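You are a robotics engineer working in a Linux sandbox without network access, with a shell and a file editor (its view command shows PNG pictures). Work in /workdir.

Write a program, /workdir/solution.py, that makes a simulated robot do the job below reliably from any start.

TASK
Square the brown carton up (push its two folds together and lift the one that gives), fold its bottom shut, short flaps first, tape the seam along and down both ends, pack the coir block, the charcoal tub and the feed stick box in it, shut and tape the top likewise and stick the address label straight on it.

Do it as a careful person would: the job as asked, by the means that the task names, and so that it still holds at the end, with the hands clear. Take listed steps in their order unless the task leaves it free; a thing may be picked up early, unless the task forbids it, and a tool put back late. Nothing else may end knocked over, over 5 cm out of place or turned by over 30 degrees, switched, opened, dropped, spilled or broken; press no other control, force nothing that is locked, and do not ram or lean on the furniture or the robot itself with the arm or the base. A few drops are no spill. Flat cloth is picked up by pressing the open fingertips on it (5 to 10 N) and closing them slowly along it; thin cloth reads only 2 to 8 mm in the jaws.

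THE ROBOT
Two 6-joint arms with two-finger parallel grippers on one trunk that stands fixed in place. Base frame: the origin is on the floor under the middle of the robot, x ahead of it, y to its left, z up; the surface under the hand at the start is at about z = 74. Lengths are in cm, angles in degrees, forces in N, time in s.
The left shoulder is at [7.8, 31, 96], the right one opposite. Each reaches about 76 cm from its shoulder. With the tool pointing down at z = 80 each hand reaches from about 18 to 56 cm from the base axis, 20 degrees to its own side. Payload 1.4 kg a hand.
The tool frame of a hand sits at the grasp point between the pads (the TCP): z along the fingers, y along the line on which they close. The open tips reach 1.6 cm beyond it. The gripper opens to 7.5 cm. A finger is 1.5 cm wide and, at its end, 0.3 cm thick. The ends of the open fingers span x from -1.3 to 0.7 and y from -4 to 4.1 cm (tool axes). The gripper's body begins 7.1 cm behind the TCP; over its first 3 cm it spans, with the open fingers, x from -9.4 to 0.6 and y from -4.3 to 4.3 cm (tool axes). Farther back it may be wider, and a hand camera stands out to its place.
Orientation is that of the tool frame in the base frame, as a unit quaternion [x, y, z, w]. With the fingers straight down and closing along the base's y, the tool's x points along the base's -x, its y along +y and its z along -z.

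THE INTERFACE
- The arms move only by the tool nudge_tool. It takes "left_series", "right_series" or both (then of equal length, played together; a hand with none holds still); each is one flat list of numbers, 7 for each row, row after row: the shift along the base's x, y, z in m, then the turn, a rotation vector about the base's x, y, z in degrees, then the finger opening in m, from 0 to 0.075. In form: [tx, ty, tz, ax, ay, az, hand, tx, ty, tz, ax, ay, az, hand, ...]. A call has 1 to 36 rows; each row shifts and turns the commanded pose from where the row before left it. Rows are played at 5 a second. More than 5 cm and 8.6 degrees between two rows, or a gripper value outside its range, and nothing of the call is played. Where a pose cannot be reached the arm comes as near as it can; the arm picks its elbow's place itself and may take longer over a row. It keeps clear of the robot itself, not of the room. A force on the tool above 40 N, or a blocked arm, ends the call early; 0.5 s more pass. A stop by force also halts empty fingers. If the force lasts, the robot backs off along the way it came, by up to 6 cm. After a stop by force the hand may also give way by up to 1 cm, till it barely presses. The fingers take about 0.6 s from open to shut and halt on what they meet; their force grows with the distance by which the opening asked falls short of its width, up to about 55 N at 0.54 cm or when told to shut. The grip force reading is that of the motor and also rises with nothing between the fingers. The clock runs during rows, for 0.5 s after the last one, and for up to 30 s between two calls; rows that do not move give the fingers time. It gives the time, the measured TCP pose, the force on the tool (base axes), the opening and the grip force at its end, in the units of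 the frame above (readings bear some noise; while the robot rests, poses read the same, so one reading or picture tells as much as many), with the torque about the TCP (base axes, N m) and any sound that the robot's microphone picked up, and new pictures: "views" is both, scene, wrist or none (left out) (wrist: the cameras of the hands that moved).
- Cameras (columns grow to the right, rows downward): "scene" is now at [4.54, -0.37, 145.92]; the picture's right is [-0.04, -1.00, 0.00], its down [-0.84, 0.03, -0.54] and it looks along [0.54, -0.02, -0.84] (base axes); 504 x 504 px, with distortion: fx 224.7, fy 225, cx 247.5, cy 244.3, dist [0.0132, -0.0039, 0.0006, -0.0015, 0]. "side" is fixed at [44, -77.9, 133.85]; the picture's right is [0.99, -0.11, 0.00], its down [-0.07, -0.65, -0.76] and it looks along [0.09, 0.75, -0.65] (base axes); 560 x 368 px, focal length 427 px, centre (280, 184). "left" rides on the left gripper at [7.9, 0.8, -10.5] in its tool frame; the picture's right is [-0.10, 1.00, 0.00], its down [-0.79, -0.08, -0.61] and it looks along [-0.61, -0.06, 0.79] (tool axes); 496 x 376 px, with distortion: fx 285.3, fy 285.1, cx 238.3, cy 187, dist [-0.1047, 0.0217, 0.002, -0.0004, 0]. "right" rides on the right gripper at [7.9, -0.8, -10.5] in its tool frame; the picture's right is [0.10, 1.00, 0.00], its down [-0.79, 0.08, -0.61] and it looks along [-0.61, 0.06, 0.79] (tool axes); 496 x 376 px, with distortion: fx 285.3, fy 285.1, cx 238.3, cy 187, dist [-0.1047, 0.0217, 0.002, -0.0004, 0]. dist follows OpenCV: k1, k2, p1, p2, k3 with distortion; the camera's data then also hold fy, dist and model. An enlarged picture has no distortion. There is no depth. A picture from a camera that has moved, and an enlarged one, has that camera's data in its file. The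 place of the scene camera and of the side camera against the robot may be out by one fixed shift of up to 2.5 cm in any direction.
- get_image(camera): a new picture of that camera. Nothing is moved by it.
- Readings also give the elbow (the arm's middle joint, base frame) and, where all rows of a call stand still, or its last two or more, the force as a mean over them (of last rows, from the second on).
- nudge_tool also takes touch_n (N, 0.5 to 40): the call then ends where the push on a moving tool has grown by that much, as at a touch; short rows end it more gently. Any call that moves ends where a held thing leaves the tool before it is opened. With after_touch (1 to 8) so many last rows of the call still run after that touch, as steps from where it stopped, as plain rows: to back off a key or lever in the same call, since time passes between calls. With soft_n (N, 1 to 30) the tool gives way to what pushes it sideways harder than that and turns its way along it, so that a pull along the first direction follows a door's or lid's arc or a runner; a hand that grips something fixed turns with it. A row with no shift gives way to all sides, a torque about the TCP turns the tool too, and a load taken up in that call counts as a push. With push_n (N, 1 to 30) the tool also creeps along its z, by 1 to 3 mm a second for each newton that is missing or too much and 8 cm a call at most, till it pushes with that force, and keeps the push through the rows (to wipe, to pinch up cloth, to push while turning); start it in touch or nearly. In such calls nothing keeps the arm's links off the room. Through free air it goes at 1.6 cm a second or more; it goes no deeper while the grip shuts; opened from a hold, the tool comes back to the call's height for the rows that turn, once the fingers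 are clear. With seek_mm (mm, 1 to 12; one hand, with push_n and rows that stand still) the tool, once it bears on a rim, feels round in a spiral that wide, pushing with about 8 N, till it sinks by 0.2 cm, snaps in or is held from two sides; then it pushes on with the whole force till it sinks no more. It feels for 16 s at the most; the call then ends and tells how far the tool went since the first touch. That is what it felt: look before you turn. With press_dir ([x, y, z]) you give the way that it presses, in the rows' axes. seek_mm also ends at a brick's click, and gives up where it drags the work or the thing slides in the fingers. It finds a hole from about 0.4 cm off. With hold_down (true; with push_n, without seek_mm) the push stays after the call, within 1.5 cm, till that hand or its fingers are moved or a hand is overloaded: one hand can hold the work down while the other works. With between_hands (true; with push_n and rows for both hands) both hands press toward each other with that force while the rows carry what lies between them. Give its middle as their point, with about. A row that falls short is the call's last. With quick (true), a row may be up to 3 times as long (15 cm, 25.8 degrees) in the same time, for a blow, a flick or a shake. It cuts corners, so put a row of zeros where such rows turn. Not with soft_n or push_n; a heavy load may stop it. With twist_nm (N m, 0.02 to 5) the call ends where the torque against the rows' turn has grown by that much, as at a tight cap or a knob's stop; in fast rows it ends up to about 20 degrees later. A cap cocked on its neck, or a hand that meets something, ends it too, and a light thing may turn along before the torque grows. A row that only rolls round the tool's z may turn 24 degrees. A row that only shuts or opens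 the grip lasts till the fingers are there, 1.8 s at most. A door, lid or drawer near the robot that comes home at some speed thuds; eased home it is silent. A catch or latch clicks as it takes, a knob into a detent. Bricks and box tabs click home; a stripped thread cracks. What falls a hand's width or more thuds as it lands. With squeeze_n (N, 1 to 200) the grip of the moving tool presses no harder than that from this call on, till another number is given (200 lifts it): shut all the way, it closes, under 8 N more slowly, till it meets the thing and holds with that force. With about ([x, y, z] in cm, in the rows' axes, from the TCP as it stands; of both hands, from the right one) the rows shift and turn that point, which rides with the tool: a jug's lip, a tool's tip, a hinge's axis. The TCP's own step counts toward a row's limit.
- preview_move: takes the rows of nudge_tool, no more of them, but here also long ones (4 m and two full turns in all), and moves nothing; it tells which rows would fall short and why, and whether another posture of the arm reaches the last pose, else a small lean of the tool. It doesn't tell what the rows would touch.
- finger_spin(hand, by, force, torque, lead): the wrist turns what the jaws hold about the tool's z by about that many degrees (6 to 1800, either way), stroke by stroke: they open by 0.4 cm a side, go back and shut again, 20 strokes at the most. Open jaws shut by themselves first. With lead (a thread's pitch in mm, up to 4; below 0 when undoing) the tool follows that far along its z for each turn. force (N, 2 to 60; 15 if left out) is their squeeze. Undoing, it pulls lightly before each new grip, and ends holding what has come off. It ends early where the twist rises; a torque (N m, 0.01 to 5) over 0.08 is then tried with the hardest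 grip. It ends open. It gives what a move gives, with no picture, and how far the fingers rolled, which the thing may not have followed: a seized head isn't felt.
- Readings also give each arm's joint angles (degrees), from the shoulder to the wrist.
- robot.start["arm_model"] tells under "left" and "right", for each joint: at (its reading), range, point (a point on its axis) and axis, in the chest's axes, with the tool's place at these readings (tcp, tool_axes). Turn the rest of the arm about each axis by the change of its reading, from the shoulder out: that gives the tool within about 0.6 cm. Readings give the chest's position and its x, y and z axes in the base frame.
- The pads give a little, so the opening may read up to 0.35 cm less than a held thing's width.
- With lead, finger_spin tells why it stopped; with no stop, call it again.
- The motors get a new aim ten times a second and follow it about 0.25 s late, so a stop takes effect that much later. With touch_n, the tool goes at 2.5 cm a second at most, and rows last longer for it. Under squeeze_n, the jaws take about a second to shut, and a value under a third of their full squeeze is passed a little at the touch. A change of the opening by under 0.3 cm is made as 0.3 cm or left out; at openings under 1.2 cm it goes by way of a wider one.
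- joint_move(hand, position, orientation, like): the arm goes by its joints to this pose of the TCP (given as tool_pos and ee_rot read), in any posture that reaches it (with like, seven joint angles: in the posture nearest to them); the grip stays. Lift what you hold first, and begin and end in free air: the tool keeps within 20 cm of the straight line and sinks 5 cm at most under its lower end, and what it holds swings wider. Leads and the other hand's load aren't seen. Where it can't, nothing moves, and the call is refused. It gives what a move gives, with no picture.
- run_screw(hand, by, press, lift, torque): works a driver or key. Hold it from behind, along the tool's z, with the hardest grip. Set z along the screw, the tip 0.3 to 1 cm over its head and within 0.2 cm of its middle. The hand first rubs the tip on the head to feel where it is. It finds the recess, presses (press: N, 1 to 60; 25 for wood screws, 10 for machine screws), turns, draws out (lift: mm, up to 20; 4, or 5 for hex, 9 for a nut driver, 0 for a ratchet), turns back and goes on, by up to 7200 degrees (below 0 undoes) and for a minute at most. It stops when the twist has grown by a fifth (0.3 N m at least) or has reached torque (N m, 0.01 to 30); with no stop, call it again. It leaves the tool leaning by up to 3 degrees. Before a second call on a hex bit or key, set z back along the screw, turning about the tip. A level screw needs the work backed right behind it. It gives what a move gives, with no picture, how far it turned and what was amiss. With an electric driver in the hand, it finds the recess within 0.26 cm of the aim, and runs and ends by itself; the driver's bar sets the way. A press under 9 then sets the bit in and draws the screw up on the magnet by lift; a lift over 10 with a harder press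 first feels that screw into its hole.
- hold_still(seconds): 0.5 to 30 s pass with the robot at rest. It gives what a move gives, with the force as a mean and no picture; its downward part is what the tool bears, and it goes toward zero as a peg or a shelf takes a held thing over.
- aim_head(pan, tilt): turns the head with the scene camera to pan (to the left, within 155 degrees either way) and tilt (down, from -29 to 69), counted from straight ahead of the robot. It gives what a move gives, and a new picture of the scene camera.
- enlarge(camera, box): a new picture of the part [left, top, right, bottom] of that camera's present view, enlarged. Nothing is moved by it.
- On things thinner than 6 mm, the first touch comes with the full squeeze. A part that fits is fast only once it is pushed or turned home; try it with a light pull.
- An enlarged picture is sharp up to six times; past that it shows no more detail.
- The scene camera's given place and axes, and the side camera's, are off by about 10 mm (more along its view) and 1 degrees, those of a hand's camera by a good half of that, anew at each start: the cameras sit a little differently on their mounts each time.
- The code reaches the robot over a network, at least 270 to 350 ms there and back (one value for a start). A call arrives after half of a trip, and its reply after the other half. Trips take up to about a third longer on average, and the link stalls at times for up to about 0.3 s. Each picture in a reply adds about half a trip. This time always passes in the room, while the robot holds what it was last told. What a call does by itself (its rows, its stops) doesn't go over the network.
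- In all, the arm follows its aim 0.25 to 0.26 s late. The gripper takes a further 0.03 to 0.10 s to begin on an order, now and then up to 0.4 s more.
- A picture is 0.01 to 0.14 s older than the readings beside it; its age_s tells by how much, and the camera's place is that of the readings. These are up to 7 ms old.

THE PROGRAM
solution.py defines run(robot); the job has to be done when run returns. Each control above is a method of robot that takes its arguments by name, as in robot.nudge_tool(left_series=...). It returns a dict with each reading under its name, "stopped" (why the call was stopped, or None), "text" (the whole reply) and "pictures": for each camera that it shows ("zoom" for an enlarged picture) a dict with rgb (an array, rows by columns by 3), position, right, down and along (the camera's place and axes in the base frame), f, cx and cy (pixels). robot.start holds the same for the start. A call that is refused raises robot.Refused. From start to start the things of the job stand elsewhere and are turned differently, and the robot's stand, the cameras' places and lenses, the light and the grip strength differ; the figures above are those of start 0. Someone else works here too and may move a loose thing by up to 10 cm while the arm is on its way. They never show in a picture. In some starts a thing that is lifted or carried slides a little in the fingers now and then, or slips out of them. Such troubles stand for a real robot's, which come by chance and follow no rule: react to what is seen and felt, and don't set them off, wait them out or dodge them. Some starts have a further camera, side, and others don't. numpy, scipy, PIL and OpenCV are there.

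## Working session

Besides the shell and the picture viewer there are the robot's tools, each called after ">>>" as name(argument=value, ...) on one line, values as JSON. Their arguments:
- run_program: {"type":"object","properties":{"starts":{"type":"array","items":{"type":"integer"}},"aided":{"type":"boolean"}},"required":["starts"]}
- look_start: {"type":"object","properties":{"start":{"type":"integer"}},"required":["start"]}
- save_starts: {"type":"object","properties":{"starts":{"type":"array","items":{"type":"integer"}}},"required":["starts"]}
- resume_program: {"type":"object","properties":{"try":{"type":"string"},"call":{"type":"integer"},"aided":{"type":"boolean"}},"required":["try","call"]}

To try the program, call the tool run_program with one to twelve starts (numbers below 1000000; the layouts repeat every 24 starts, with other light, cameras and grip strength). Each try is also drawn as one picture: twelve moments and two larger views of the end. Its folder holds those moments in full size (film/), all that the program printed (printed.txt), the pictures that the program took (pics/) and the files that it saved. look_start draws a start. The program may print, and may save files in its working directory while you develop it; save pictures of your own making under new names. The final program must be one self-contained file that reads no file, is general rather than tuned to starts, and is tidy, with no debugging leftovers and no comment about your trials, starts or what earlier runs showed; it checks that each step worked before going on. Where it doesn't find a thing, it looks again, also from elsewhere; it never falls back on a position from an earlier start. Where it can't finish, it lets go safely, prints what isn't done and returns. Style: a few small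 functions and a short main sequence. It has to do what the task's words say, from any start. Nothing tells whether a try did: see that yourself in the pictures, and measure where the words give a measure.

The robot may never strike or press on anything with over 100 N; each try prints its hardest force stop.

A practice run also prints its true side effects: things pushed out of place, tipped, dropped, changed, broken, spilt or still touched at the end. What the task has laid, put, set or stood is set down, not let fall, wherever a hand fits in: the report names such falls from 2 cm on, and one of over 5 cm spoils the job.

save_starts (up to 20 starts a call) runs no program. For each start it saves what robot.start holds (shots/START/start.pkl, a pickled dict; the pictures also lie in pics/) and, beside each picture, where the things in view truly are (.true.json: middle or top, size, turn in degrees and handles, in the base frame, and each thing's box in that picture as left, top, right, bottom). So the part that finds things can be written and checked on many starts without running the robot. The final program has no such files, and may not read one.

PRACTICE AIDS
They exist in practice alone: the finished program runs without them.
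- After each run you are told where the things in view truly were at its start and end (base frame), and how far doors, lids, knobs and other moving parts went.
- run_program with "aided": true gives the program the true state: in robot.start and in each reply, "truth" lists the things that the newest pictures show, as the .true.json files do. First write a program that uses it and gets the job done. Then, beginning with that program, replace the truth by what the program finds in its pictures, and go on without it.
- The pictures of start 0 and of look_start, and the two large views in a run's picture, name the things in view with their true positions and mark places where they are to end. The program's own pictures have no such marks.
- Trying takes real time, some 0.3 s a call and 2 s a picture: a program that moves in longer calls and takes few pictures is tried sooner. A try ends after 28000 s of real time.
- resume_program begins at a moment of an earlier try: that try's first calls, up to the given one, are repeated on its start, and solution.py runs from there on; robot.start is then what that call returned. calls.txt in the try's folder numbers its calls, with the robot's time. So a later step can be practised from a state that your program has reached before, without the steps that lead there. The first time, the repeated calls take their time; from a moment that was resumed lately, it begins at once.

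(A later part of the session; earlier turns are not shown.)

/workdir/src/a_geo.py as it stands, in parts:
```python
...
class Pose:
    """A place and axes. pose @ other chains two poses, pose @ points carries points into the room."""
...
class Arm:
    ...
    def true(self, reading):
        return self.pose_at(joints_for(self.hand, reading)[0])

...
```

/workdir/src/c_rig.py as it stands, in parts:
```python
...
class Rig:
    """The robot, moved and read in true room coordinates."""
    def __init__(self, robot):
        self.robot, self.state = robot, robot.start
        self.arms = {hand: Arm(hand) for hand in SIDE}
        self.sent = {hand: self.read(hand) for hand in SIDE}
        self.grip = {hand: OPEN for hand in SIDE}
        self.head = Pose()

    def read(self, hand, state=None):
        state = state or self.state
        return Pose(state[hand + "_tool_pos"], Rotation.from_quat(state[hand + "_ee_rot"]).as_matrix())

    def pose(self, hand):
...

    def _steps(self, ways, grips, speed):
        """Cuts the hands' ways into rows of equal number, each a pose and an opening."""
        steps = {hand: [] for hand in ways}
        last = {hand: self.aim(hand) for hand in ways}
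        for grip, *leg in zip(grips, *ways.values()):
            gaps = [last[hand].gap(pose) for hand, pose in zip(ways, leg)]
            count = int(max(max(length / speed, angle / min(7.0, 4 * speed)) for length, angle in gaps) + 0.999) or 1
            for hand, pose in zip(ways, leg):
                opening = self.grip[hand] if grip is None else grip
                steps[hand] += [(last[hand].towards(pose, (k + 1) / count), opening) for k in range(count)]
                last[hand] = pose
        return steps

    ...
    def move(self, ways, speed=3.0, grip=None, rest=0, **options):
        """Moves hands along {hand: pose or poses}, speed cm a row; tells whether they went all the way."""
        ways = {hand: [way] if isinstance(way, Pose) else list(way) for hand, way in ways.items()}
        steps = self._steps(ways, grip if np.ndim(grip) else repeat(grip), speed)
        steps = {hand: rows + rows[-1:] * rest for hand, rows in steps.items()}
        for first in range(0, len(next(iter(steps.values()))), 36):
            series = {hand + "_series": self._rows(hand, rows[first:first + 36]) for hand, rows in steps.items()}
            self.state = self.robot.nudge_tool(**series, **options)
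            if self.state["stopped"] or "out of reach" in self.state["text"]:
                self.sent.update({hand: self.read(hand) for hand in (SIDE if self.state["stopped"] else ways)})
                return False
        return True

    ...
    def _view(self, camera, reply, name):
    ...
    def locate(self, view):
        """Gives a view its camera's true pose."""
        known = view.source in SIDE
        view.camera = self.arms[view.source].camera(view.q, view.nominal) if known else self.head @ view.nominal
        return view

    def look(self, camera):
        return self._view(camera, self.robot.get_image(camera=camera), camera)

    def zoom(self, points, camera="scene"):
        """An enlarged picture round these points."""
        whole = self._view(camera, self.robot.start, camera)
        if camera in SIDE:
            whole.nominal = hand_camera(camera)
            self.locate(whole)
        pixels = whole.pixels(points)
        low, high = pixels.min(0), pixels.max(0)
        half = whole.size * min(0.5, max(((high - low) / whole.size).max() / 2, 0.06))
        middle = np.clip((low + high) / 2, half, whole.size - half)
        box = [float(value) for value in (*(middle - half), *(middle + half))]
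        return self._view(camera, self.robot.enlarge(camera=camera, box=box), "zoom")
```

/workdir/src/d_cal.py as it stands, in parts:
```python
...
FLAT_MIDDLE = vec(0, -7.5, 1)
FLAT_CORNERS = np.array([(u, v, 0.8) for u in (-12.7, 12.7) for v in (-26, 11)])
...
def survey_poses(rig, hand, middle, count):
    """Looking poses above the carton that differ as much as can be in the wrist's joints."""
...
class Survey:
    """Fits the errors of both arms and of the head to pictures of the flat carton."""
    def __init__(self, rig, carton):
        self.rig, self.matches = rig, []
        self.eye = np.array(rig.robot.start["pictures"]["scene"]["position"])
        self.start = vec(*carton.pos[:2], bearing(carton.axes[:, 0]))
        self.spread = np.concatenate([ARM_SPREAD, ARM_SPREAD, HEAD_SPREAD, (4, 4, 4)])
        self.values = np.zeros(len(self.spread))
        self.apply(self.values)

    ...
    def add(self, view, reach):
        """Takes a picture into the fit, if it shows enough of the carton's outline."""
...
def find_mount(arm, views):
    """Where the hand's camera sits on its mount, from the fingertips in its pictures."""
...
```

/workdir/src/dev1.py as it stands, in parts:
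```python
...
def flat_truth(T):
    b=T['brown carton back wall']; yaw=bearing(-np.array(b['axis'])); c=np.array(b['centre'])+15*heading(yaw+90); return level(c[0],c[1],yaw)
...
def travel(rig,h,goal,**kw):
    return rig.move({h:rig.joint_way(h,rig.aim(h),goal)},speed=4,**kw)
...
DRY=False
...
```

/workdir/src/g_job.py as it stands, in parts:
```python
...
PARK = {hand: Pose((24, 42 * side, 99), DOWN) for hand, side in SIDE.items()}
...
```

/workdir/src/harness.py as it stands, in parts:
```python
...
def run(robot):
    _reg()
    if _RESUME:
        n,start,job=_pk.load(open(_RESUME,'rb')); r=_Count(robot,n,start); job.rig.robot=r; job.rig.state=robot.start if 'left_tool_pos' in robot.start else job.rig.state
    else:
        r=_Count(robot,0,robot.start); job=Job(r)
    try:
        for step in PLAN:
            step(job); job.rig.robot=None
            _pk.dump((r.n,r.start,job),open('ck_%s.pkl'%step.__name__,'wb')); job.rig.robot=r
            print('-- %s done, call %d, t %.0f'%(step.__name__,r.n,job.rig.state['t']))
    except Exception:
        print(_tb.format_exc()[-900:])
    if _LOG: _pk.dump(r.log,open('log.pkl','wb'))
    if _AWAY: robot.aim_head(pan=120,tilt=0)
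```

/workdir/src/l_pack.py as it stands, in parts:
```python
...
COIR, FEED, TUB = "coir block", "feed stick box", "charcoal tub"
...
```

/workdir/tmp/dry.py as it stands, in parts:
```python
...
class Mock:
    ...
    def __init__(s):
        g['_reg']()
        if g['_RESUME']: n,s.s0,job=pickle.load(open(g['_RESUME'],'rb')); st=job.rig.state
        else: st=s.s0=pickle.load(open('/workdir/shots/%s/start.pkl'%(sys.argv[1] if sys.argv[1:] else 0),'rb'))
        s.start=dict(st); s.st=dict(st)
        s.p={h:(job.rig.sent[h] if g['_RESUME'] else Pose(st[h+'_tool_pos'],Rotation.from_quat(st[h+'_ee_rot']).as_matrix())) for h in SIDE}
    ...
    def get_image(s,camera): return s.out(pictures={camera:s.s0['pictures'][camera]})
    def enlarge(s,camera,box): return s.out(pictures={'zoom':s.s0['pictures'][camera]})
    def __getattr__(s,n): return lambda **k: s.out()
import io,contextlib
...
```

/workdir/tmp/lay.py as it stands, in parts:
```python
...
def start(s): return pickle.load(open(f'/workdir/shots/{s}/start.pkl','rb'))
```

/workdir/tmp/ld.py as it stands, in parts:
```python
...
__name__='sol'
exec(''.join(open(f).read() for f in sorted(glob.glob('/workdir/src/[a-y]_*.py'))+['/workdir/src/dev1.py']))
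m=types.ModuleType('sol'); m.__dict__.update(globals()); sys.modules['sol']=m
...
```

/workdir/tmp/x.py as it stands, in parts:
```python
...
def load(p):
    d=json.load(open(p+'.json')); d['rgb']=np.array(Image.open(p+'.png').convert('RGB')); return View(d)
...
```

```bash
cd /workdir && python - <<'E'
import re
s=open('src/c_rig.py').read()
s=s.replace('''        self.head = Pose()

    def read(self, hand, state=None):
        state = state or self.state
        return Pose(state[hand + "_tool_pos"], Rotation.from_quat(state[hand + "_ee_rot"]).as_matrix())
''','''        self.head = Pose()

    def read(self, hand):
        return Pose(self.state[hand + "_tool_pos"], Rotation.from_quat(self.state[hand + "_ee_rot"]).as_matrix())
''')
s=s.replace('''    def _steps(self, ways, grips, speed):''','''    def _steps(self, ways, grip, speed):''').replace('''        for grip, *leg in zip(grips, *ways.values()):''','''        for leg in zip(*ways.values()):''').replace('grip if np.ndim(grip) else repeat(grip)','grip')
i=s.index('    def zoom(')
s=s[:i]+'''    def face_table(self):
        self.whole = self._view("scene", self.robot.aim_head(pan=-15, tilt=58), "scene")

    def zoom(self, points):
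        """An enlarged picture of the scene camera round these points."""
        whole = self.locate(self.whole)
        pixels = whole.pixels(points)
        low, high = pixels.min(0), pixels.max(0)
        half = whole.size * min(0.5, max(((high - low) / whole.size).max() / 2, 0.06))
        middle = np.clip((low + high) / 2, half, whole.size - half)
        box = [float(value) for value in (*(middle - half), *(middle + half))]
        return self._view("scene", self.robot.enlarge(camera="scene", box=box), "zoom")
'''
open('src/c_rig.py','w').write(s)
s=open('src/d_cal.py').read()
s=s.replace('''np.array(rig.robot.start["pictures"]["scene"]["position"])''','rig.whole.nominal.pos')
open('src/d_cal.py','w').write(s)
s=open('src/dev1.py').read()
s+='''
VIEWS=[]; TAG=['']
_v=Rig._view
def _v2(s,camera,reply,name):
    v=_v(s,camera,reply,name); v.truth={t['name']:t for t in reply.get('truth') or []}; v.tag=TAG[0]; v.call=getattr(s.robot,'n',0); VIEWS.append(v); return v
Rig._view=_v2
'''
open('src/dev1.py','w').write(s)
s=open('src/harness.py').read()
s=s.replace("    if _LOG:","    _pk.dump(VIEWS,open('views.pkl','wb'))\n    if _LOG:")
open('src/harness.py','w').write(s)
s=open('tmp/dry.py').read()
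s=s.replace("    def __getattr__(s,n)","    def aim_head(s,**k): return s.get_image('scene')\n    def __getattr__(s,n)")
open('tmp/dry.py','w').write(s)
E
cp tmp/e.py tmp/e_old0.py
cat > tmp/e.py <<'E'
AREA=np.array([(x,y,74) for x in(17,88) for y in(-68,32)])
def collect(job):
    rig=job.rig; rig.move(PARK,speed=4); TAG[0]='whole'; rig.face_table(); TAG[0]='area'; v=rig.zoom(AREA); t={**rig.whole.truth,**v.truth}
    if DRY: t={t['name']:t for t in rig.robot.start['truth']}
    carton=flat_truth(t); S=Survey(rig,carton); TAG[0]='flat'
    ok=[S.add(rig.zoom(carton@(FLAT_CORNERS*1.25)),45)]; TAG[0]='survey'
    for h in ('right','left'):
        views=[]
        for k,pose in enumerate(survey_poses(rig,h,S.carton@FLAT_MIDDLE,7)):
            travel(rig,h,pose,rest=2); v=rig.look(h); views.append(v)
            if DRY: continue
            if k in(0,3,6): find_mount(rig.arms[h],views); rig.locate(v)
            ok.append(S.add(v,66 if k<2 else 36))
        travel(rig,h,PARK[h])
    job.flat=S.carton; print('flat',S.carton,'true',carton,''.join('.x'[not o] for o in ok))
    for n,h in((COIR,11),(FEED,11),(TUB,11),('address label',14),('green tape gun',20)):
        if n in t: TAG[0]=n; rig.zoom(box(t[n]['centre'],h))
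    for v in VIEWS: v.raw=v.camera; rig.locate(v)
E
./m collect +away
```

```text
Traceback (most recent call last):
  File "solution.py", line 1575, in run
    step(job); job.rig.robot=None
    ~~~~^^^^^
  File "solution.py", line 1533, in collect
    if DRY: t={t['name']:t for t in rig.robot.start['truth']}
                                    ~~~~~~~~~~~~~~~^^^^^^^^^
KeyError: 'truth'
```

```bash
cd /workdir && cat > tmp/p.py <<'E'
s=open('tmp/dry.py').read()
s=s.replace("        s.start=dict(st); s.st=dict(st)","""        import glob,json
        s.truth=list({x['name']:x for f in glob.glob('/workdir/shots/%s/pics/*.true.json'%(sys.argv[1] if sys.argv[1:] else 0)) for d in [json.load(open(f))] for x in (d if isinstance(d,list) else d.get('things',d))}.values())
        st=dict(st,truth=s.truth); s.start=dict(st); s.st=dict(st)""")
open('tmp/dry.py','w').write(s)
E
python tmp/p.py; ./m collect +away
```

```text
-- collect done, call 41, t 65
```

>>> run_program(starts=[0,1,2,3,4,5,6,7,8,9,10,11], aided=true)

```text
start 0: the program ran to its end; ended at 118 s after 42 calls; force stops 0; side effects: none; picture: runs/070_start0/film.png
truly, at the start (base frame, cm): coir block middle [48.6, 3.6, 75.8], turned 7.0 degrees; brown carton inside top [40.8, -13.5, 81.8], turned -93.0 degrees; charcoal tub middle [68.4, -2.0, 76.8], turned -6.0 degrees; feed stick box middle [50.8, 15.9, 75.5], turned -97.0 degrees; address label middle [62.9, 12.0, 81.5], turned -83.0 degrees; brown carton back bottom flap middle [35.5, -28.2, 75.1], turned to 0.0 degrees (shut 90.0, open 0.0); brown carton front bottom flap middle [36.3, -13.2, 74.2], turned to 0.0 degrees (shut 90.0, open 0.0); brown carton right bottom flap middle [35.7, -31.7, 74.4], turned to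 -0.0 degrees (shut 90.0, open 0.0); brown carton left bottom flap middle [36.9, -9.7, 74.8], turned to 0.0 degrees (shut 90.0, open 0.0); brown carton back wall middle [44.4, -28.7, 75.1], turned to 178.0 degrees (shut 90.0, open 0.0); brown carton right wall middle [44.1, -32.2, 74.4], turned to 2.0 degrees (shut 90.0, open 0.0); brown carton left wall middle [45.4, -10.2, 74.8], turned to 2.0 degrees (shut 90.0, open 0.0); brown carton back top flap middle [53.2, -29.2, 75.1], turned to 0.0 degrees (shut 90.0, open 0.0); brown carton front top flap middle [54.1, -14.2, 74.2], turned to 0.0 degrees (shut 90.0, open 0.0); brown carton left top flap middle [53.9, -10.7, 74.8], turned to 0.0 degrees (shut 90.0, open 0.0); green tape gun middle [46.9, -49.0, 76.9], turned 5.0 degrees
truly, at the end (base frame, cm): coir block middle [48.6, 3.6, 75.8], turned 7.0 degrees; brown carton inside top [40.8, -13.5, 81.8], turned -93.0 degrees; charcoal tub middle [68.4, -2.0, 76.8], turned -6.0 degrees; feed stick box middle [50.8, 15.9, 75.5], turned -97.0 degrees; address label middle [62.9, 12.0, 81.5], turned -83.0 degrees; brown carton right bottom flap middle [35.7, -31.7, 74.4], turned to -0.0 degrees (shut 90.0, open 0.0); brown carton back bottom flap middle [35.5, -28.2, 75.1], turned to 0.0 degrees (shut 90.0, open 0.0); brown carton right wall middle [44.1, -32.2, 74.4], turned to 2.0 degrees (shut 90.0, open 0.0); green tape gun middle [46.9, -49.0, 76.9], turned 5.0 degrees; brown carton back wall middle [44.4, -28.7, 75.1], turned to 178.0 degrees (shut 90.0, open 0.0); brown carton back top flap middle [53.2, -29.2, 75.1], turned to 0.0 degrees (shut 90.0, open 0.0); brown carton front bottom flap middle [36.3, -13.2, 74.2], turned to 0.0 degrees (shut 90.0, open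 0.0); brown carton left bottom flap middle [36.9, -9.7, 74.8], turned to 0.0 degrees (shut 90.0, open 0.0)
truly, parts that move: brown carton back bottom flap turns from 90 (shut) to 0 (open) degrees: 0 at the start, 0 to 0 on the way, 0 at the end; brown carton front bottom flap turns from 90 (shut) to 0 (open) degrees: 0 at the start, 0 to 0 on the way, 0 at the end; brown carton right bottom flap turns from 90 (shut) to 0 (open) degrees: -0 at the start, -0 to -0 on the way, -0 at the end; brown carton left bottom flap turns from 90 (shut) to 0 (open) degrees: 0 at the start, 0 to 0 on the way, 0 at the end; brown carton back wall turns from 90 (shut) to 0 (open) degrees: 178 at the start, 178 to 178 on the way, 178 at the end; brown carton right wall turns from 90 (shut) to 0 (open) degrees: 2 at the start, 2 to 2 on the way, 2 at the end; brown carton left wall turns from 90 (shut) to 0 (open) degrees: 2 at the start, 2 to 2 on the way, 2 at the end; brown carton back top flap turns from 90 (shut) to 0 (open) degrees: 0 at the start, 0 to 0 on the way, 0 at the end
flat P(45.2,-13.5,74.0;-3) true P(45.3,-13.7,74.0;-3) ...............
-- collect done, call 41, t 112

start 1: the program ran to its end; ended at 117 s after 42 calls; force stops 0; side effects: none; picture: runs/070_start1/film.png
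truly, at the start (base frame, cm): brown carton middle [43.0, -14.5, 74.2], turned -90.0 degrees; coir block middle [34.0, 3.0, 75.8], turned -2.0 degrees; brown carton inside top [38.5, -14.5, 81.8], turned -90.0 degrees; charcoal tub middle [35.0, 15.2, 76.8], turned -20.0 degrees; feed stick box middle [45.6, 13.3, 75.5], turned 180.0 degrees; address label middle [54.5, 7.0, 81.5], turned -90.0 degrees; brown carton back bottom flap middle [34.1, -29.5, 75.1], turned to 0.0 degrees (shut 90.0, open 0.0); brown carton back wall middle [43.0, -29.5, 75.1], turned to 178.0 degrees (shut 90.0, open 0.0); brown carton right bottom flap middle [34.5, -33.0, 74.4], turned to -0.0 degrees (shut 90.0, open 0.0); brown carton front bottom flap middle [34.1, -14.5, 74.2], turned to 0.0 degrees (shut 90.0, open 0.0); brown carton right wall middle [43.0, -33.0, 74.4], turned to 2.0 degrees (shut 90.0, open 0.0); brown carton left bottom flap middle [34.5, -11.0, 74.8], turned to 0.0 degrees (shut 90.0, open 0.0); brown carton left wall middle [43.0, -11.0, 74.8], turned to 2.0 degrees (shut 90.0, open 0.0); brown carton back top flap middle [51.9, -29.5, 75.1], turned to 0.0 degrees (shut 90.0, open 0.0); brown carton right top flap middle [51.5, -33.0, 74.4], turned to -0.0 degrees (shut 90.0, open 0.0); brown carton front top flap middle [51.9, -14.5, 74.2], turned to 0.0 degrees (shut 90.0, open 0.0)
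truly, at the end (base frame, cm): brown carton middle [43.0, -14.5, 74.2], turned -90.0 degrees; coir block middle [34.0, 3.0, 75.8], turned -2.0 degrees; brown carton inside top [38.5, -14.5, 81.8], turned -90.0 degrees; charcoal tub middle [35.0, 15.2, 76.8], turned -20.0 degrees; feed stick box middle [45.6, 13.3, 75.5], turned 180.0 degrees; address label middle [54.5, 7.0, 81.5], turned -90.0 degrees; brown carton right bottom flap middle [34.5, -33.0, 74.4], turned to -0.0 degrees (shut 90.0, open 0.0); brown carton back bottom flap middle [34.1, -29.5, 75.1], turned to 0.0 degrees (shut 90.0, open 0.0); brown carton right wall middle [43.0, -33.0, 74.4], turned to 2.0 degrees (shut 90.0, open 0.0); green tape gun middle [44.7, -50.2, 76.9], turned 4.0 degrees; brown carton back wall middle [43.0, -29.5, 75.1], turned to 178.0 degrees (shut 90.0, open 0.0); brown carton right top flap middle [51.5, -33.0, 74.4], turned to -0.0 degrees (shut 90.0, open 0.0); brown carton front bottom flap middle [34.1, -14.5, 74.2], turned to 0.0 degrees (shut 90.0, open 0.0); brown carton back top flap middle [51.9, -29.5, 75.1], turned to 0.0 degrees (shut 90.0, open 0.0); brown carton left bottom flap middle [34.5, -11.0, 74.8], turned to 0.0 degrees (shut 90.0, open 0.0); brown carton left wall middle [43.0, -11.0, 74.8], turned to 2.0 degrees (shut 90.0, open 0.0)
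truly, parts that move: brown carton back bottom flap turns from 90 (shut) to 0 (open) degrees: 0 at the start, 0 to 0 on the way, 0 at the end; brown carton back wall turns from 90 (shut) to 0 (open) degrees: 178 at the start, 178 to 178 on the way, 178 at the end; brown carton right bottom flap turns from 90 (shut) to 0 (open) degrees: -0 at the start, -0 to -0 on the way, -0 at the end; brown carton front bottom flap turns from 90 (shut) to 0 (open) degrees: 0 at the start, 0 to 0 on the way, 0 at the end; brown carton right wall turns from 90 (shut) to 0 (open) degrees: 2 at the start, 2 to 2 on the way, 2 at the end; brown carton left bottom flap turns from 90 (shut) to 0 (open) degrees: 0 at the start, 0 to 0 on the way, 0 at the end; brown carton left wall turns from 90 (shut) to 0 (open) degrees: 2 at the start, 2 to 2 on the way, 2 at the end; brown carton back top flap turns from 90 (shut) to 0 (open) degrees: 0 at the start, 0 to 0 on the way, 0 at the end
flat P(43.1,-14.4,74.0;-1) true P(43.0,-14.5,74.0;0) ...............
-- collect done, call 41, t 112

start 2: the program ran to its end; ended at 113 s after 42 calls; force stops 0; side effects: none; picture: runs/070_start2/film.png
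truly, at the start (base frame, cm): brown carton middle [37.1, -8.8, 74.2], turned -92.0 degrees; coir block middle [41.0, 13.5, 75.8], turned -56.0 degrees; brown carton inside top [32.6, -8.7, 81.8], turned -92.0 degrees; charcoal tub middle [29.3, 18.8, 76.8], turned 56.0 degrees; feed stick box middle [41.8, 24.5, 75.5], turned 168.0 degrees; address label middle [57.8, 14.6, 81.5], turned -83.0 degrees; brown carton front bottom flap middle [28.2, -8.5, 74.2], turned to 0.0 degrees (shut 90.0, open 0.0); brown carton left bottom flap middle [28.8, -5.0, 74.8], turned to 0.0 degrees (shut 90.0, open 0.0); brown carton left wall middle [37.2, -5.3, 74.8], turned to 2.0 degrees (shut 90.0, open 0.0); brown carton back bottom flap middle [27.6, -23.4, 75.1], turned to 0.0 degrees (shut 90.0, open 0.0); brown carton back wall middle [36.5, -23.8, 75.1], turned to 178.0 degrees (shut 90.0, open 0.0); brown carton left top flap middle [45.7, -5.7, 74.8], turned to 0.0 degrees (shut 90.0, open 0.0); brown carton front top flap middle [46.0, -9.2, 74.2], turned to 0.0 degrees (shut 90.0, open 0.0); brown carton back top flap middle [45.3, -24.2, 75.1], turned to 0.0 degrees (shut 90.0, open 0.0); label feeder middle [60.4, 14.9, 77.7], turned -83.0 degrees; green tape gun middle [46.0, -42.6, 76.9], turned 12.0 degrees
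truly, at the end (base frame, cm): brown carton middle [37.1, -8.8, 74.2], turned -92.0 degrees; coir block middle [41.0, 13.5, 75.8], turned -56.0 degrees; brown carton inside top [32.6, -8.7, 81.8], turned -92.0 degrees; charcoal tub middle [29.3, 18.8, 76.8], turned 56.0 degrees; feed stick box middle [41.8, 24.5, 75.5], turned 168.0 degrees; address label middle [57.8, 14.6, 81.5], turned -83.0 degrees; brown carton right bottom flap middle [27.8, -27.0, 74.4], turned to -0.0 degrees (shut 90.0, open 0.0); brown carton back bottom flap middle [27.6, -23.4, 75.1], turned to 0.0 degrees (shut 90.0, open 0.0); brown carton right wall middle [36.3, -27.4, 74.4], turned to 2.0 degrees (shut 90.0, open 0.0); brown carton back wall middle [36.5, -23.8, 75.1], turned to 178.0 degrees (shut 90.0, open 0.0); green tape gun middle [46.0, -42.6, 76.9], turned 12.0 degrees; brown carton back top flap middle [45.3, -24.2, 75.1], turned to 0.0 degrees (shut 90.0, open 0.0); brown carton front bottom flap middle [28.2, -8.5, 74.2], turned to 0.0 degrees (shut 90.0, open 0.0); brown carton left bottom flap middle [28.8, -5.0, 74.8], turned to 0.0 degrees (shut 90.0, open 0.0)
truly, parts that move: brown carton front bottom flap turns from 90 (shut) to 0 (open) degrees: 0 at the start, 0 to 0 on the way, 0 at the end; brown carton left bottom flap turns from 90 (shut) to 0 (open) degrees: 0 at the start, 0 to 0 on the way, 0 at the end; brown carton left wall turns from 90 (shut) to 0 (open) degrees: 2 at the start, 2 to 2 on the way, 2 at the end; brown carton back bottom flap turns from 90 (shut) to 0 (open) degrees: 0 at the start, 0 to 0 on the way, 0 at the end; brown carton back wall turns from 90 (shut) to 0 (open) degrees: 178 at the start, 178 to 178 on the way, 178 at the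 end; brown carton left top flap turns from 90 (shut) to 0 (open) degrees: 0 at the start, 0 to 0 on the way, 0 at the end; brown carton front top flap turns from 90 (shut) to 0 (open) degrees: 0 at the start, 0 to 0 on the way, 0 at the end; brown carton back top flap turns from 90 (shut) to 0 (open) degrees: 0 at the start, 0 to 0 on the way, 0 at the end
flat P(36.9,-9.0,74.0;-2) true P(37.1,-8.8,74.0;-2) ...............
-- collect done, call 41, t 108

start 3: the program ran to its end; ended at 121 s after 41 calls; force stops 0; side effects: none; picture: runs/070_start3/film.png
truly, at the start (base frame, cm): coir block middle [38.6, 15.2, 75.8], turned -4.0 degrees; brown carton inside top [41.8, -4.9, 81.8], turned -87.0 degrees; charcoal tub middle [47.3, 23.6, 76.8], turned 163.0 degrees; feed stick box middle [48.1, 13.1, 75.5], turned 86.0 degrees; address label middle [57.6, 18.4, 81.5], turned -99.0 degrees; brown carton front bottom flap middle [37.4, -5.2, 74.2], turned to 0.0 degrees (shut 90.0, open 0.0); brown carton left bottom flap middle [37.6, -1.6, 74.8], turned to 0.0 degrees (shut 90.0, open 0.0); brown carton back bottom flap middle [38.3, -20.1, 75.1], turned to 0.0 degrees (shut 90.0, open 0.0); brown carton left wall middle [46.1, -1.1, 74.8], turned to 2.0 degrees (shut 90.0, open 0.0); brown carton back wall middle [47.2, -19.6, 75.1], turned to 178.0 degrees (shut 90.0, open 0.0); brown carton left top flap middle [54.5, -0.6, 74.8], turned to 0.0 degrees (shut 90.0, open 0.0); brown carton front top flap middle [55.2, -4.1, 74.2], turned to 0.0 degrees (shut 90.0, open 0.0); brown carton back top flap middle [56.1, -19.1, 75.1], turned to 0.0 degrees (shut 90.0, open 0.0); green tape gun middle [52.3, -37.1, 76.9], turned 1.0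 degrees; label feeder middle [60.2, 18.0, 77.7], turned -99.0 degrees
truly, at the end (base frame, cm): brown carton middle [46.3, -4.6, 74.2], turned -87.0 degrees; coir block middle [38.6, 15.2, 75.8], turned -4.0 degrees; brown carton inside top [41.8, -4.9, 81.8], turned -87.0 degrees; charcoal tub middle [47.3, 23.6, 76.8], turned 163.0 degrees; feed stick box middle [48.1, 13.1, 75.5], turned 86.0 degrees; address label middle [57.6, 18.4, 81.5], turned -99.0 degrees; brown carton right bottom flap middle [38.9, -23.6, 74.4], turned to -0.0 degrees (shut 90.0, open 0.0); brown carton back bottom flap middle [38.3, -20.1, 75.1], turned to 0.0 degrees (shut 90.0, open 0.0); green tape gun middle [52.3, -37.1, 76.9], turned 1.0 degrees; brown carton right wall middle [47.4, -23.1, 74.4], turned to 2.0 degrees (shut 90.0, open 0.0); brown carton back wall middle [47.2, -19.6, 75.1], turned to 178.0 degrees (shut 90.0, open 0.0)
truly, parts that move: brown carton front bottom flap turns from 90 (shut) to 0 (open) degrees: 0 at the start, 0 to 0 on the way, 0 at the end; brown carton left bottom flap turns from 90 (shut) to 0 (open) degrees: 0 at the start, 0 to 0 on the way, 0 at the end; brown carton back bottom flap turns from 90 (shut) to 0 (open) degrees: 0 at the start, 0 to 0 on the way, 0 at the end; brown carton left wall turns from 90 (shut) to 0 (open) degrees: 2 at the start, 2 to 2 on the way, 2 at the end; brown carton back wall turns from 90 (shut) to 0 (open) degrees: 178 at the start, 178 to 178 on the way, 178 at the end; brown carton left top flap turns from 90 (shut) to 0 (open) degrees: 0 at the start, 0 to 0 on the way, 0 at the end; brown carton front top flap turns from 90 (shut) to 0 (open) degrees: 0 at the start, 0 to 0 on the way, 0 at the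 end; brown carton back top flap turns from 90 (shut) to 0 (open) degrees: 0 at the start, 0 to 0 on the way, 0 at the end
flat P(46.1,-4.7,74.0;4) true P(46.3,-4.6,74.0;3) ...............
-- collect done, call 40, t 115

start 4: the program ran to its end; ended at 120 s after 41 calls; force stops 0; side effects: none; picture: runs/070_start4/film.png
truly, at the start (base frame, cm): brown carton middle [45.5, -17.8, 74.2], turned -92.0 degrees; coir block middle [42.1, -0.2, 75.8], turned -4.0 degrees; brown carton inside top [41.0, -17.6, 81.8], turned -92.0 degrees; charcoal tub middle [29.0, 8.7, 76.8], turned -108.0 degrees; feed stick box middle [37.6, 9.6, 75.5], turned 100.0 degrees; address label middle [55.8, 4.0, 81.5], turned -116.0 degrees; brown carton left bottom flap middle [37.1, -14.0, 74.8], turned to 0.0 degrees (shut 90.0, open 0.0); brown carton front bottom flap middle [36.6, -17.5, 74.2], turned to 0.0 degrees (shut 90.0, open 0.0); brown carton back bottom flap middle [36.1, -32.5, 75.1], turned to 0.0 degrees (shut 90.0, open 0.0); brown carton left wall middle [45.6, -14.3, 74.8], turned to 2.0 degrees (shut 90.0, open 0.0); label feeder middle [58.1, 2.9, 77.7], turned -116.0 degrees; brown carton back wall middle [45.0, -32.8, 75.1], turned to 178.0 degrees (shut 90.0, open 0.0); brown carton left top flap middle [54.0, -14.5, 74.8], turned to 0.0 degrees (shut 90.0, open 0.0); brown carton front top flap middle [54.3, -18.0, 74.2], turned to 0.0 degrees (shut 90.0, open 0.0); brown carton back top flap middle [53.9, -33.0, 75.1], turned to 0.0 degrees (shut 90.0, open 0.0)
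truly, at the end (base frame, cm): brown carton middle [45.5, -17.8, 74.2], turned -92.0 degrees; coir block middle [42.1, -0.2, 75.8], turned -4.0 degrees; brown carton inside top [41.0, -17.6, 81.8], turned -92.0 degrees; charcoal tub middle [29.0, 8.7, 76.8], turned -108.0 degrees; feed stick box middle [37.6, 9.6, 75.5], turned 100.0 degrees; address label middle [55.8, 4.0, 81.5], turned -116.0 degrees; brown carton back bottom flap middle [36.1, -32.5, 75.1], turned to 0.0 degrees (shut 90.0, open 0.0); brown carton back wall middle [45.0, -32.8, 75.1], turned to 178.0 degrees (shut 90.0, open 0.0); green tape gun middle [44.7, -53.1, 76.9], turned -15.0 degrees; brown carton front bottom flap middle [36.6, -17.5, 74.2], turned to 0.0 degrees (shut 90.0, open 0.0); brown carton back top flap middle [53.9, -33.0, 75.1], turned to 0.0 degrees (shut 90.0, open 0.0); brown carton left bottom flap middle [37.1, -14.0, 74.8], turned to 0.0 degrees (shut 90.0, open 0.0); brown carton left wall middle [45.6, -14.3, 74.8], turned to 2.0 degrees (shut 90.0, open 0.0)
truly, parts that move: brown carton left bottom flap turns from 90 (shut) to 0 (open) degrees: 0 at the start, 0 to 0 on the way, 0 at the end; brown carton front bottom flap turns from 90 (shut) to 0 (open) degrees: 0 at the start, 0 to 0 on the way, 0 at the end; brown carton back bottom flap turns from 90 (shut) to 0 (open) degrees: 0 at the start, 0 to 0 on the way, 0 at the end; brown carton left wall turns from 90 (shut) to 0 (open) degrees: 2 at the start, 2 to 2 on the way, 2 at the end; brown carton back wall turns from 90 (shut) to 0 (open) degrees: 178 at the start, 178 to 178 on the way, 178 at the end; brown carton left top flap turns from 90 (shut) to 0 (open) degrees: 0 at the start, 0 to 0 on the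 way, 0 at the end; brown carton front top flap turns from 90 (shut) to 0 (open) degrees: 0 at the start, 0 to 0 on the way, 0 at the end; brown carton back top flap turns from 90 (shut) to 0 (open) degrees: 0 at the start, 0 to 0 on the way, 0 at the end
flat P(45.4,-17.9,74.0;-2) true P(45.4,-17.8,74.0;-2) ...............
-- collect done, call 40, t 114

start 5: the program ran to its end; ended at 114 s after 41 calls; force stops 0; side effects: none; picture: runs/070_start5/film.png
truly, at the start (base frame, cm): brown carton middle [37.6, -7.4, 74.2], turned -67.0 degrees; coir block middle [28.6, 10.7, 75.8], turned 1.0 degrees; brown carton inside top [33.5, -9.2, 81.8], turned -67.0 degrees; charcoal tub middle [39.5, 10.3, 76.8], turned 107.0 degrees; feed stick box middle [33.9, 21.9, 75.5], turned -14.0 degrees; address label middle [52.9, 14.2, 81.5], turned -91.0 degrees; brown carton left bottom flap middle [28.5, -7.6, 74.8], turned to 0.0 degrees (shut 90.0, open 0.0); brown carton front bottom flap middle [29.5, -10.9, 74.2], turned to 0.0 degrees (shut 90.0, open 0.0); label feeder middle [55.5, 14.2, 77.7], turned -91.0 degrees; brown carton left wall middle [36.2, -4.2, 74.8], turned to 2.0 degrees (shut 90.0, open 0.0); brown carton left top flap middle [44.0, -0.8, 74.8], turned to 0.0 degrees (shut 90.0, open 0.0); brown carton back bottom flap middle [35.4, -24.7, 75.1], turned to 0.0 degrees (shut 90.0, open 0.0); brown carton front top flap middle [45.8, -3.9, 74.2], turned to 0.0 degrees (shut 90.0, open 0.0); brown carton back wall middle [43.6, -21.2, 75.1], turned to 178.0 degrees (shut 90.0, open 0.0); brown carton right bottom flap middle [37.2, -27.8, 74.4], turned to -0.0 degrees (shut 90.0, open 0.0); brown carton right wall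 middle [45.0, -24.4, 74.4], turned to 2.0 degrees (shut 90.0, open 0.0)
truly, at the end (base frame, cm): coir block middle [28.6, 10.7, 75.8], turned 1.0 degrees; brown carton inside top [33.5, -9.2, 81.8], turned -67.0 degrees; charcoal tub middle [39.5, 10.3, 76.8], turned 107.0 degrees; feed stick box middle [33.9, 21.9, 75.5], turned -14.0 degrees; address label middle [52.9, 14.2, 81.5], turned -91.0 degrees; green tape gun middle [40.5, -41.7, 76.9], turned -9.0 degrees; brown carton right bottom flap middle [37.2, -27.8, 74.4], turned to -0.0 degrees (shut 90.0, open 0.0); brown carton back bottom flap middle [35.4, -24.7, 75.1], turned to 0.0 degrees (shut 90.0, open 0.0); brown carton right wall middle [45.0, -24.4, 74.4], turned to 2.0 degrees (shut 90.0, open 0.0); brown carton back wall middle [43.6, -21.2, 75.1], turned to 178.0 degrees (shut 90.0, open 0.0); brown carton front bottom flap middle [29.5, -10.9, 74.2], turned to 0.0 degrees (shut 90.0, open 0.0); brown carton left bottom flap middle [28.5, -7.6, 74.8], turned to 0.0 degrees (shut 90.0, open 0.0); brown carton right top flap middle [52.8, -21.0, 74.4], turned to -0.0 degrees (shut 90.0, open 0.0); brown carton back top flap middle [51.7, -17.6, 75.1], turned to 0.0 degrees (shut 90.0, open 0.0)
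truly, parts that move: brown carton left bottom flap turns from 90 (shut) to 0 (open) degrees: 0 at the start, 0 to 0 on the way, 0 at the end; brown carton front bottom flap turns from 90 (shut) to 0 (open) degrees: 0 at the start, 0 to 0 on the way, 0 at the end; brown carton left wall turns from 90 (shut) to 0 (open) degrees: 2 at the start, 2 to 2 on the way, 2 at the end; brown carton left top flap turns from 90 (shut) to 0 (open) degrees: 0 at the start, 0 to 0 on the way, 0 at the end; brown carton back bottom flap turns from 90 (shut) to 0 (open) degrees: 0 at the start, 0 to 0 on the way, 0 at the end; brown carton front top flap turns from 90 (shut) to 0 (open) degrees: 0 at the start, 0 to 0 on the way, 0 at the end; brown carton back wall turns from 90 (shut) to 0 (open) degrees: 178 at the start, 178 to 178 on the way, 178 at the end; brown carton right bottom flap turns from 90 (shut) to 0 (open) degrees: -0 at the start, -0 to -0 on the way, -0 at the end
flat P(37.7,-7.3,74.0;23) true P(37.6,-7.4,74.0;23) ...............
-- collect done, call 40, t 108

start 6: the program ran to its end; ended at 13 s after 7 calls; force stops 0; side effects: none; picture: runs/070_start6/film.png
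truly, at the start (base frame, cm): brown carton middle [43.0, -13.6, 74.2], turned -87.0 degrees; coir block middle [29.7, 1.2, 75.8], turned 12.0 degrees; brown carton inside top [38.5, -13.8, 81.8], turned -87.0 degrees; charcoal tub middle [24.5, 14.3, 76.8], turned 129.0 degrees; feed stick box middle [34.6, 10.5, 75.5], turned 18.0 degrees; address label middle [51.5, 8.1, 81.5], turned -104.0 degrees; brown carton left bottom flap middle [34.4, -10.4, 74.8], turned to 0.0 degrees (shut 90.0, open 0.0); brown carton front bottom flap middle [34.1, -13.9, 74.2], turned to 0.0 degrees (shut 90.0, open 0.0); brown carton left wall middle [42.8, -10.0, 74.8], turned to 2.0 degrees (shut 90.0, open 0.0); brown carton back bottom flap middle [34.8, -28.9, 75.1], turned to 0.0 degrees (shut 90.0, open 0.0); brown carton back wall middle [43.7, -28.5, 75.1], turned to 178.0 degrees (shut 90.0, open 0.0); brown carton right bottom flap middle [35.3, -32.4, 74.4], turned to -0.0 degrees (shut 90.0, open 0.0); brown carton left top flap middle [51.3, -9.7, 74.8], turned to 0.0 degrees (shut 90.0, open 0.0); brown carton front top flap middle [51.9, -13.2, 74.2], turned to 0.0 degrees (shut 90.0, open 0.0); brown carton right wall middle [43.8, -32.1, 74.4], turned to 2.0 degrees (shut 90.0, open 0.0); brown carton back top flap middle [52.5, -28.1, 75.1], turned to 0.0 degrees (shut 90.0, open 0.0)
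truly, at the end (base frame, cm): brown carton middle [43.0, -13.6, 74.2], turned -87.0 degrees; coir block middle [29.7, 1.2, 75.8], turned 12.0 degrees; brown carton inside top [38.5, -13.8, 81.8], turned -87.0 degrees; charcoal tub middle [24.5, 14.3, 76.8], turned 129.0 degrees; feed stick box middle [34.6, 10.5, 75.5], turned 18.0 degrees; address label middle [51.5, 8.1, 81.5], turned -104.0 degrees; brown carton front bottom flap middle [34.1, -13.9, 74.2], turned to 0.0 degrees (shut 90.0, open 0.0); brown carton left bottom flap middle [34.4, -10.4, 74.8], turned to 0.0 degrees (shut 90.0, open 0.0); brown carton left wall middle [42.8, -10.0, 74.8], turned to 2.0 degrees (shut 90.0, open 0.0); brown carton back wall middle [43.7, -28.5, 75.1], turned to 178.0 degrees (shut 90.0, open 0.0); brown carton back bottom flap middle [34.8, -28.9, 75.1], turned to 0.0 degrees (shut 90.0, open 0.0); brown carton front top flap middle [51.9, -13.2, 74.2], turned to 0.0 degrees (shut 90.0, open 0.0); brown carton right bottom flap middle [35.3, -32.4, 74.4], turned to -0.0 degrees (shut 90.0, open 0.0); brown carton right wall middle [43.8, -32.1, 74.4], turned to 2.0 degrees (shut 90.0, open 0.0); brown carton left top flap middle [51.3, -9.7, 74.8], turned to 0.0 degrees (shut 90.0, open 0.0); brown carton back top flap middle [52.5, -28.1, 75.1], turned to 0.0 degrees (shut 90.0, open 0.0)
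truly, parts that move: brown carton left bottom flap turns from 90 (shut) to 0 (open) degrees: 0 at the start, 0 to 0 on the way, 0 at the end; brown carton front bottom flap turns from 90 (shut) to 0 (open) degrees: 0 at the start, 0 to 0 on the way, 0 at the end; brown carton left wall turns from 90 (shut) to 0 (open) degrees: 2 at the start, 2 to 2 on the way, 2 at the end; brown carton back bottom flap turns from 90 (shut) to 0 (open) degrees: 0 at the start, 0 to 0 on the way, 0 at the end; brown carton back wall turns from 90 (shut) to 0 (open) degrees: 178 at the start, 178 to 178 on the way, 178 at the end; brown carton right bottom flap turns from 90 (shut) to 0 (open) degrees: -0 at the start, -0 to -0 on the way, -0 at the end; brown carton left top flap turns from 90 (shut) to 0 (open) degrees: 0 at the start, 0 to 0 on the way, 0 at the end; brown carton front top flap turns from 90 (shut) to 0 (open) degrees: 0 at the start, 0 to 0 on the way, 0 at the end
Traceback (most recent call last):
  File "solution.py", line 1575, in run
    step(job); job.rig.robot=None
    ~~~~^^^^^
  File "solution.py", line 1541, in collect
    if k in(0,3,6): find_mount(rig.arms[h],views); rig.locate(v)
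                    ~~~~~~~~~~^^^^^^^^^^^^^^^^^^^
  File "solution.py", line 537, in find_mount
    tips, view = fingertips([v.rgb for v in views]), copy.copy(views[0])
                 ~~~~~~~~~~^^^^^^^^^^^^^^^^^^^^^^^^
  File "solution.py", line 320, in fingertips
    tips.append(half[height > height.max() - 1].mean(0))
                              ~~~~~~~~~~^^
ValueError: zero-size array to reduction operation maximum which has no identity

start 7: the program ran to its end; ended at 113 s after 42 calls; force stops 0; side effects: none; picture: runs/070_start7/film.png
truly, at the start (base frame, cm): brown carton middle [44.2, -25.8, 74.2], turned -53.0 degrees; coir block middle [39.1, -5.4, 75.8], turned 2.0 degrees; brown carton inside top [40.6, -28.5, 81.8], turned -53.0 degrees; charcoal tub middle [40.9, 2.3, 76.8], turned 78.0 degrees; feed stick box middle [50.8, -1.6, 75.5], turned 88.0 degrees; address label middle [62.2, -5.1, 81.5], turned -84.0 degrees; brown carton left bottom flap middle [35.3, -28.1, 74.8], turned to 0.0 degrees (shut 90.0, open 0.0); brown carton front bottom flap middle [37.1, -31.1, 74.2], turned to 0.0 degrees (shut 90.0, open 0.0); brown carton left wall middle [42.1, -23.0, 74.8], turned to 2.0 degrees (shut 90.0, open 0.0); brown carton back bottom flap middle [46.2, -43.1, 75.1], turned to 0.0 degrees (shut 90.0, open 0.0); brown carton left top flap middle [48.8, -17.8, 74.8], turned to 0.0 degrees (shut 90.0, open 0.0); brown carton front top flap middle [51.3, -20.4, 74.2], turned to 0.0 degrees (shut 90.0, open 0.0); brown carton back wall middle [53.2, -37.7, 75.1], turned to 178.0 degrees (shut 90.0, open 0.0); brown carton right bottom flap middle [48.6, -45.6, 74.4], turned to -0.0 degrees (shut 90.0, open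 0.0); brown carton back top flap middle [60.3, -32.3, 75.1], turned to 0.0 degrees (shut 90.0, open 0.0); green tape gun middle [50.4, -61.2, 76.9], turned -1.0 degrees
truly, at the end (base frame, cm): brown carton middle [44.2, -25.8, 74.2], turned -53.0 degrees; coir block middle [39.1, -5.4, 75.8], turned 2.0 degrees; brown carton inside top [40.6, -28.5, 81.8], turned -53.0 degrees; charcoal tub middle [40.9, 2.3, 76.8], turned 78.0 degrees; feed stick box middle [50.8, -1.6, 75.5], turned 88.0 degrees; address label middle [62.2, -5.1, 81.5], turned -84.0 degrees; brown carton front bottom flap middle [37.1, -31.1, 74.2], turned to 0.0 degrees (shut 90.0, open 0.0); brown carton left bottom flap middle [35.3, -28.1, 74.8], turned to 0.0 degrees (shut 90.0, open 0.0); brown carton back bottom flap middle [46.2, -43.1, 75.1], turned to 0.0 degrees (shut 90.0, open 0.0); brown carton right bottom flap middle [48.6, -45.6, 74.4], turned to -0.0 degrees (shut 90.0, open 0.0); brown carton left wall middle [42.1, -23.0, 74.8], turned to 2.0 degrees (shut 90.0, open 0.0); brown carton back wall middle [53.2, -37.7, 75.1], turned to 178.0 degrees (shut 90.0, open 0.0); green tape gun middle [50.4, -61.2, 76.9], turned -1.0 degrees; brown carton left top flap middle [48.8, -17.8, 74.8], turned to 0.0 degrees (shut 90.0, open 0.0); brown carton front top flap middle [51.3, -20.4, 74.2], turned to 0.0 degrees (shut 90.0, open 0.0); brown carton back top flap middle [60.3, -32.3, 75.1], turned to 0.0 degrees (shut 90.0, open 0.0)
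truly, parts that move: brown carton left bottom flap turns from 90 (shut) to 0 (open) degrees: 0 at the start, 0 to 0 on the way, 0 at the end; brown carton front bottom flap turns from 90 (shut) to 0 (open) degrees: 0 at the start, 0 to 0 on the way, 0 at the end; brown carton left wall turns from 90 (shut) to 0 (open) degrees: 2 at the start, 2 to 2 on the way, 2 at the end; brown carton back bottom flap turns from 90 (shut) to 0 (open) degrees: 0 at the start, 0 to 0 on the way, 0 at the end; brown carton left top flap turns from 90 (shut) to 0 (open) degrees: 0 at the start, 0 to 0 on the way, 0 at the end; brown carton front top flap turns from 90 (shut) to 0 (open) degrees: 0 at the start, 0 to 0 on the way, 0 at the end; brown carton back wall turns from 90 (shut) to 0 (open) degrees: 178 at the start, 178 to 178 on the way, 178 at the end; brown carton right bottom flap turns from 90 (shut) to 0 (open) degrees: -0 at the start, -0 to -0 on the way, -0 at the end
flat P(44.2,-25.7,74.0;37) true P(44.2,-25.7,74.0;37) ...............
-- collect done, call 41, t 108

start 8: the program ran to its end; ended at 113 s after 41 calls; force stops 0; side effects: none; picture: runs/070_start8/film.png
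truly, at the start (base frame, cm): brown carton middle [40.8, -21.9, 74.2], turned -69.0 degrees; coir block middle [37.4, 1.9, 75.8], turned -6.0 degrees; brown carton inside top [36.6, -23.5, 81.8], turned -69.0 degrees; charcoal tub middle [50.0, -3.5, 76.8], turned -12.0 degrees; feed stick box middle [49.1, 7.5, 75.5], turned 154.0 degrees; address label middle [63.6, 3.3, 81.5], turned -84.0 degrees; brown carton left bottom flap middle [31.6, -21.6, 74.8], turned to 0.0 degrees (shut 90.0, open 0.0); brown carton front bottom flap middle [32.5, -25.1, 74.2], turned to 0.0 degrees (shut 90.0, open 0.0); brown carton left wall middle [39.5, -18.6, 74.8], turned to 2.0 degrees (shut 90.0, open 0.0); brown carton left top flap middle [47.4, -15.5, 74.8], turned to 0.0 degrees (shut 90.0, open 0.0); brown carton back bottom flap middle [37.8, -39.0, 75.1], turned to 0.0 degrees (shut 90.0, open 0.0); brown carton front top flap middle [49.1, -18.7, 74.2], turned to 0.0 degrees (shut 90.0, open 0.0); brown carton back wall middle [46.1, -35.9, 75.1], turned to 178.0 degrees (shut 90.0, open 0.0); brown carton back top flap middle [54.4, -32.7, 75.1], turned to 0.0 degrees (shut 90.0, open 0.0); green tape gun middle [48.8, -59.1, 76.9], turned 10.0 degrees
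truly, at the end (base frame, cm): brown carton middle [40.8, -21.9, 74.2], turned -69.0 degrees; coir block middle [37.4, 1.9, 75.8], turned -6.0 degrees; brown carton inside top [36.6, -23.5, 81.8], turned -69.0 degrees; charcoal tub middle [50.0, -3.5, 76.8], turned -12.0 degrees; feed stick box middle [49.1, 7.5, 75.5], turned 154.0 degrees; address label middle [63.6, 3.3, 81.5], turned -84.0 degrees; brown carton back bottom flap middle [37.8, -39.0, 75.1], turned to 0.0 degrees (shut 90.0, open 0.0); brown carton front bottom flap middle [32.5, -25.1, 74.2], turned to 0.0 degrees (shut 90.0, open 0.0); brown carton left bottom flap middle [31.6, -21.6, 74.8], turned to 0.0 degrees (shut 90.0, open 0.0); brown carton back wall middle [46.1, -35.9, 75.1], turned to 178.0 degrees (shut 90.0, open 0.0); brown carton left wall middle [39.5, -18.6, 74.8], turned to 2.0 degrees (shut 90.0, open 0.0); green tape gun middle [48.8, -59.1, 76.9], turned 10.0 degrees; brown carton back top flap middle [54.4, -32.7, 75.1], turned to 0.0 degrees (shut 90.0, open 0.0); brown carton front top flap middle [49.1, -18.7, 74.2], turned to 0.0 degrees (shut 90.0, open 0.0); brown carton left top flap middle [47.4, -15.5, 74.8], turned to 0.0 degrees (shut 90.0, open 0.0)
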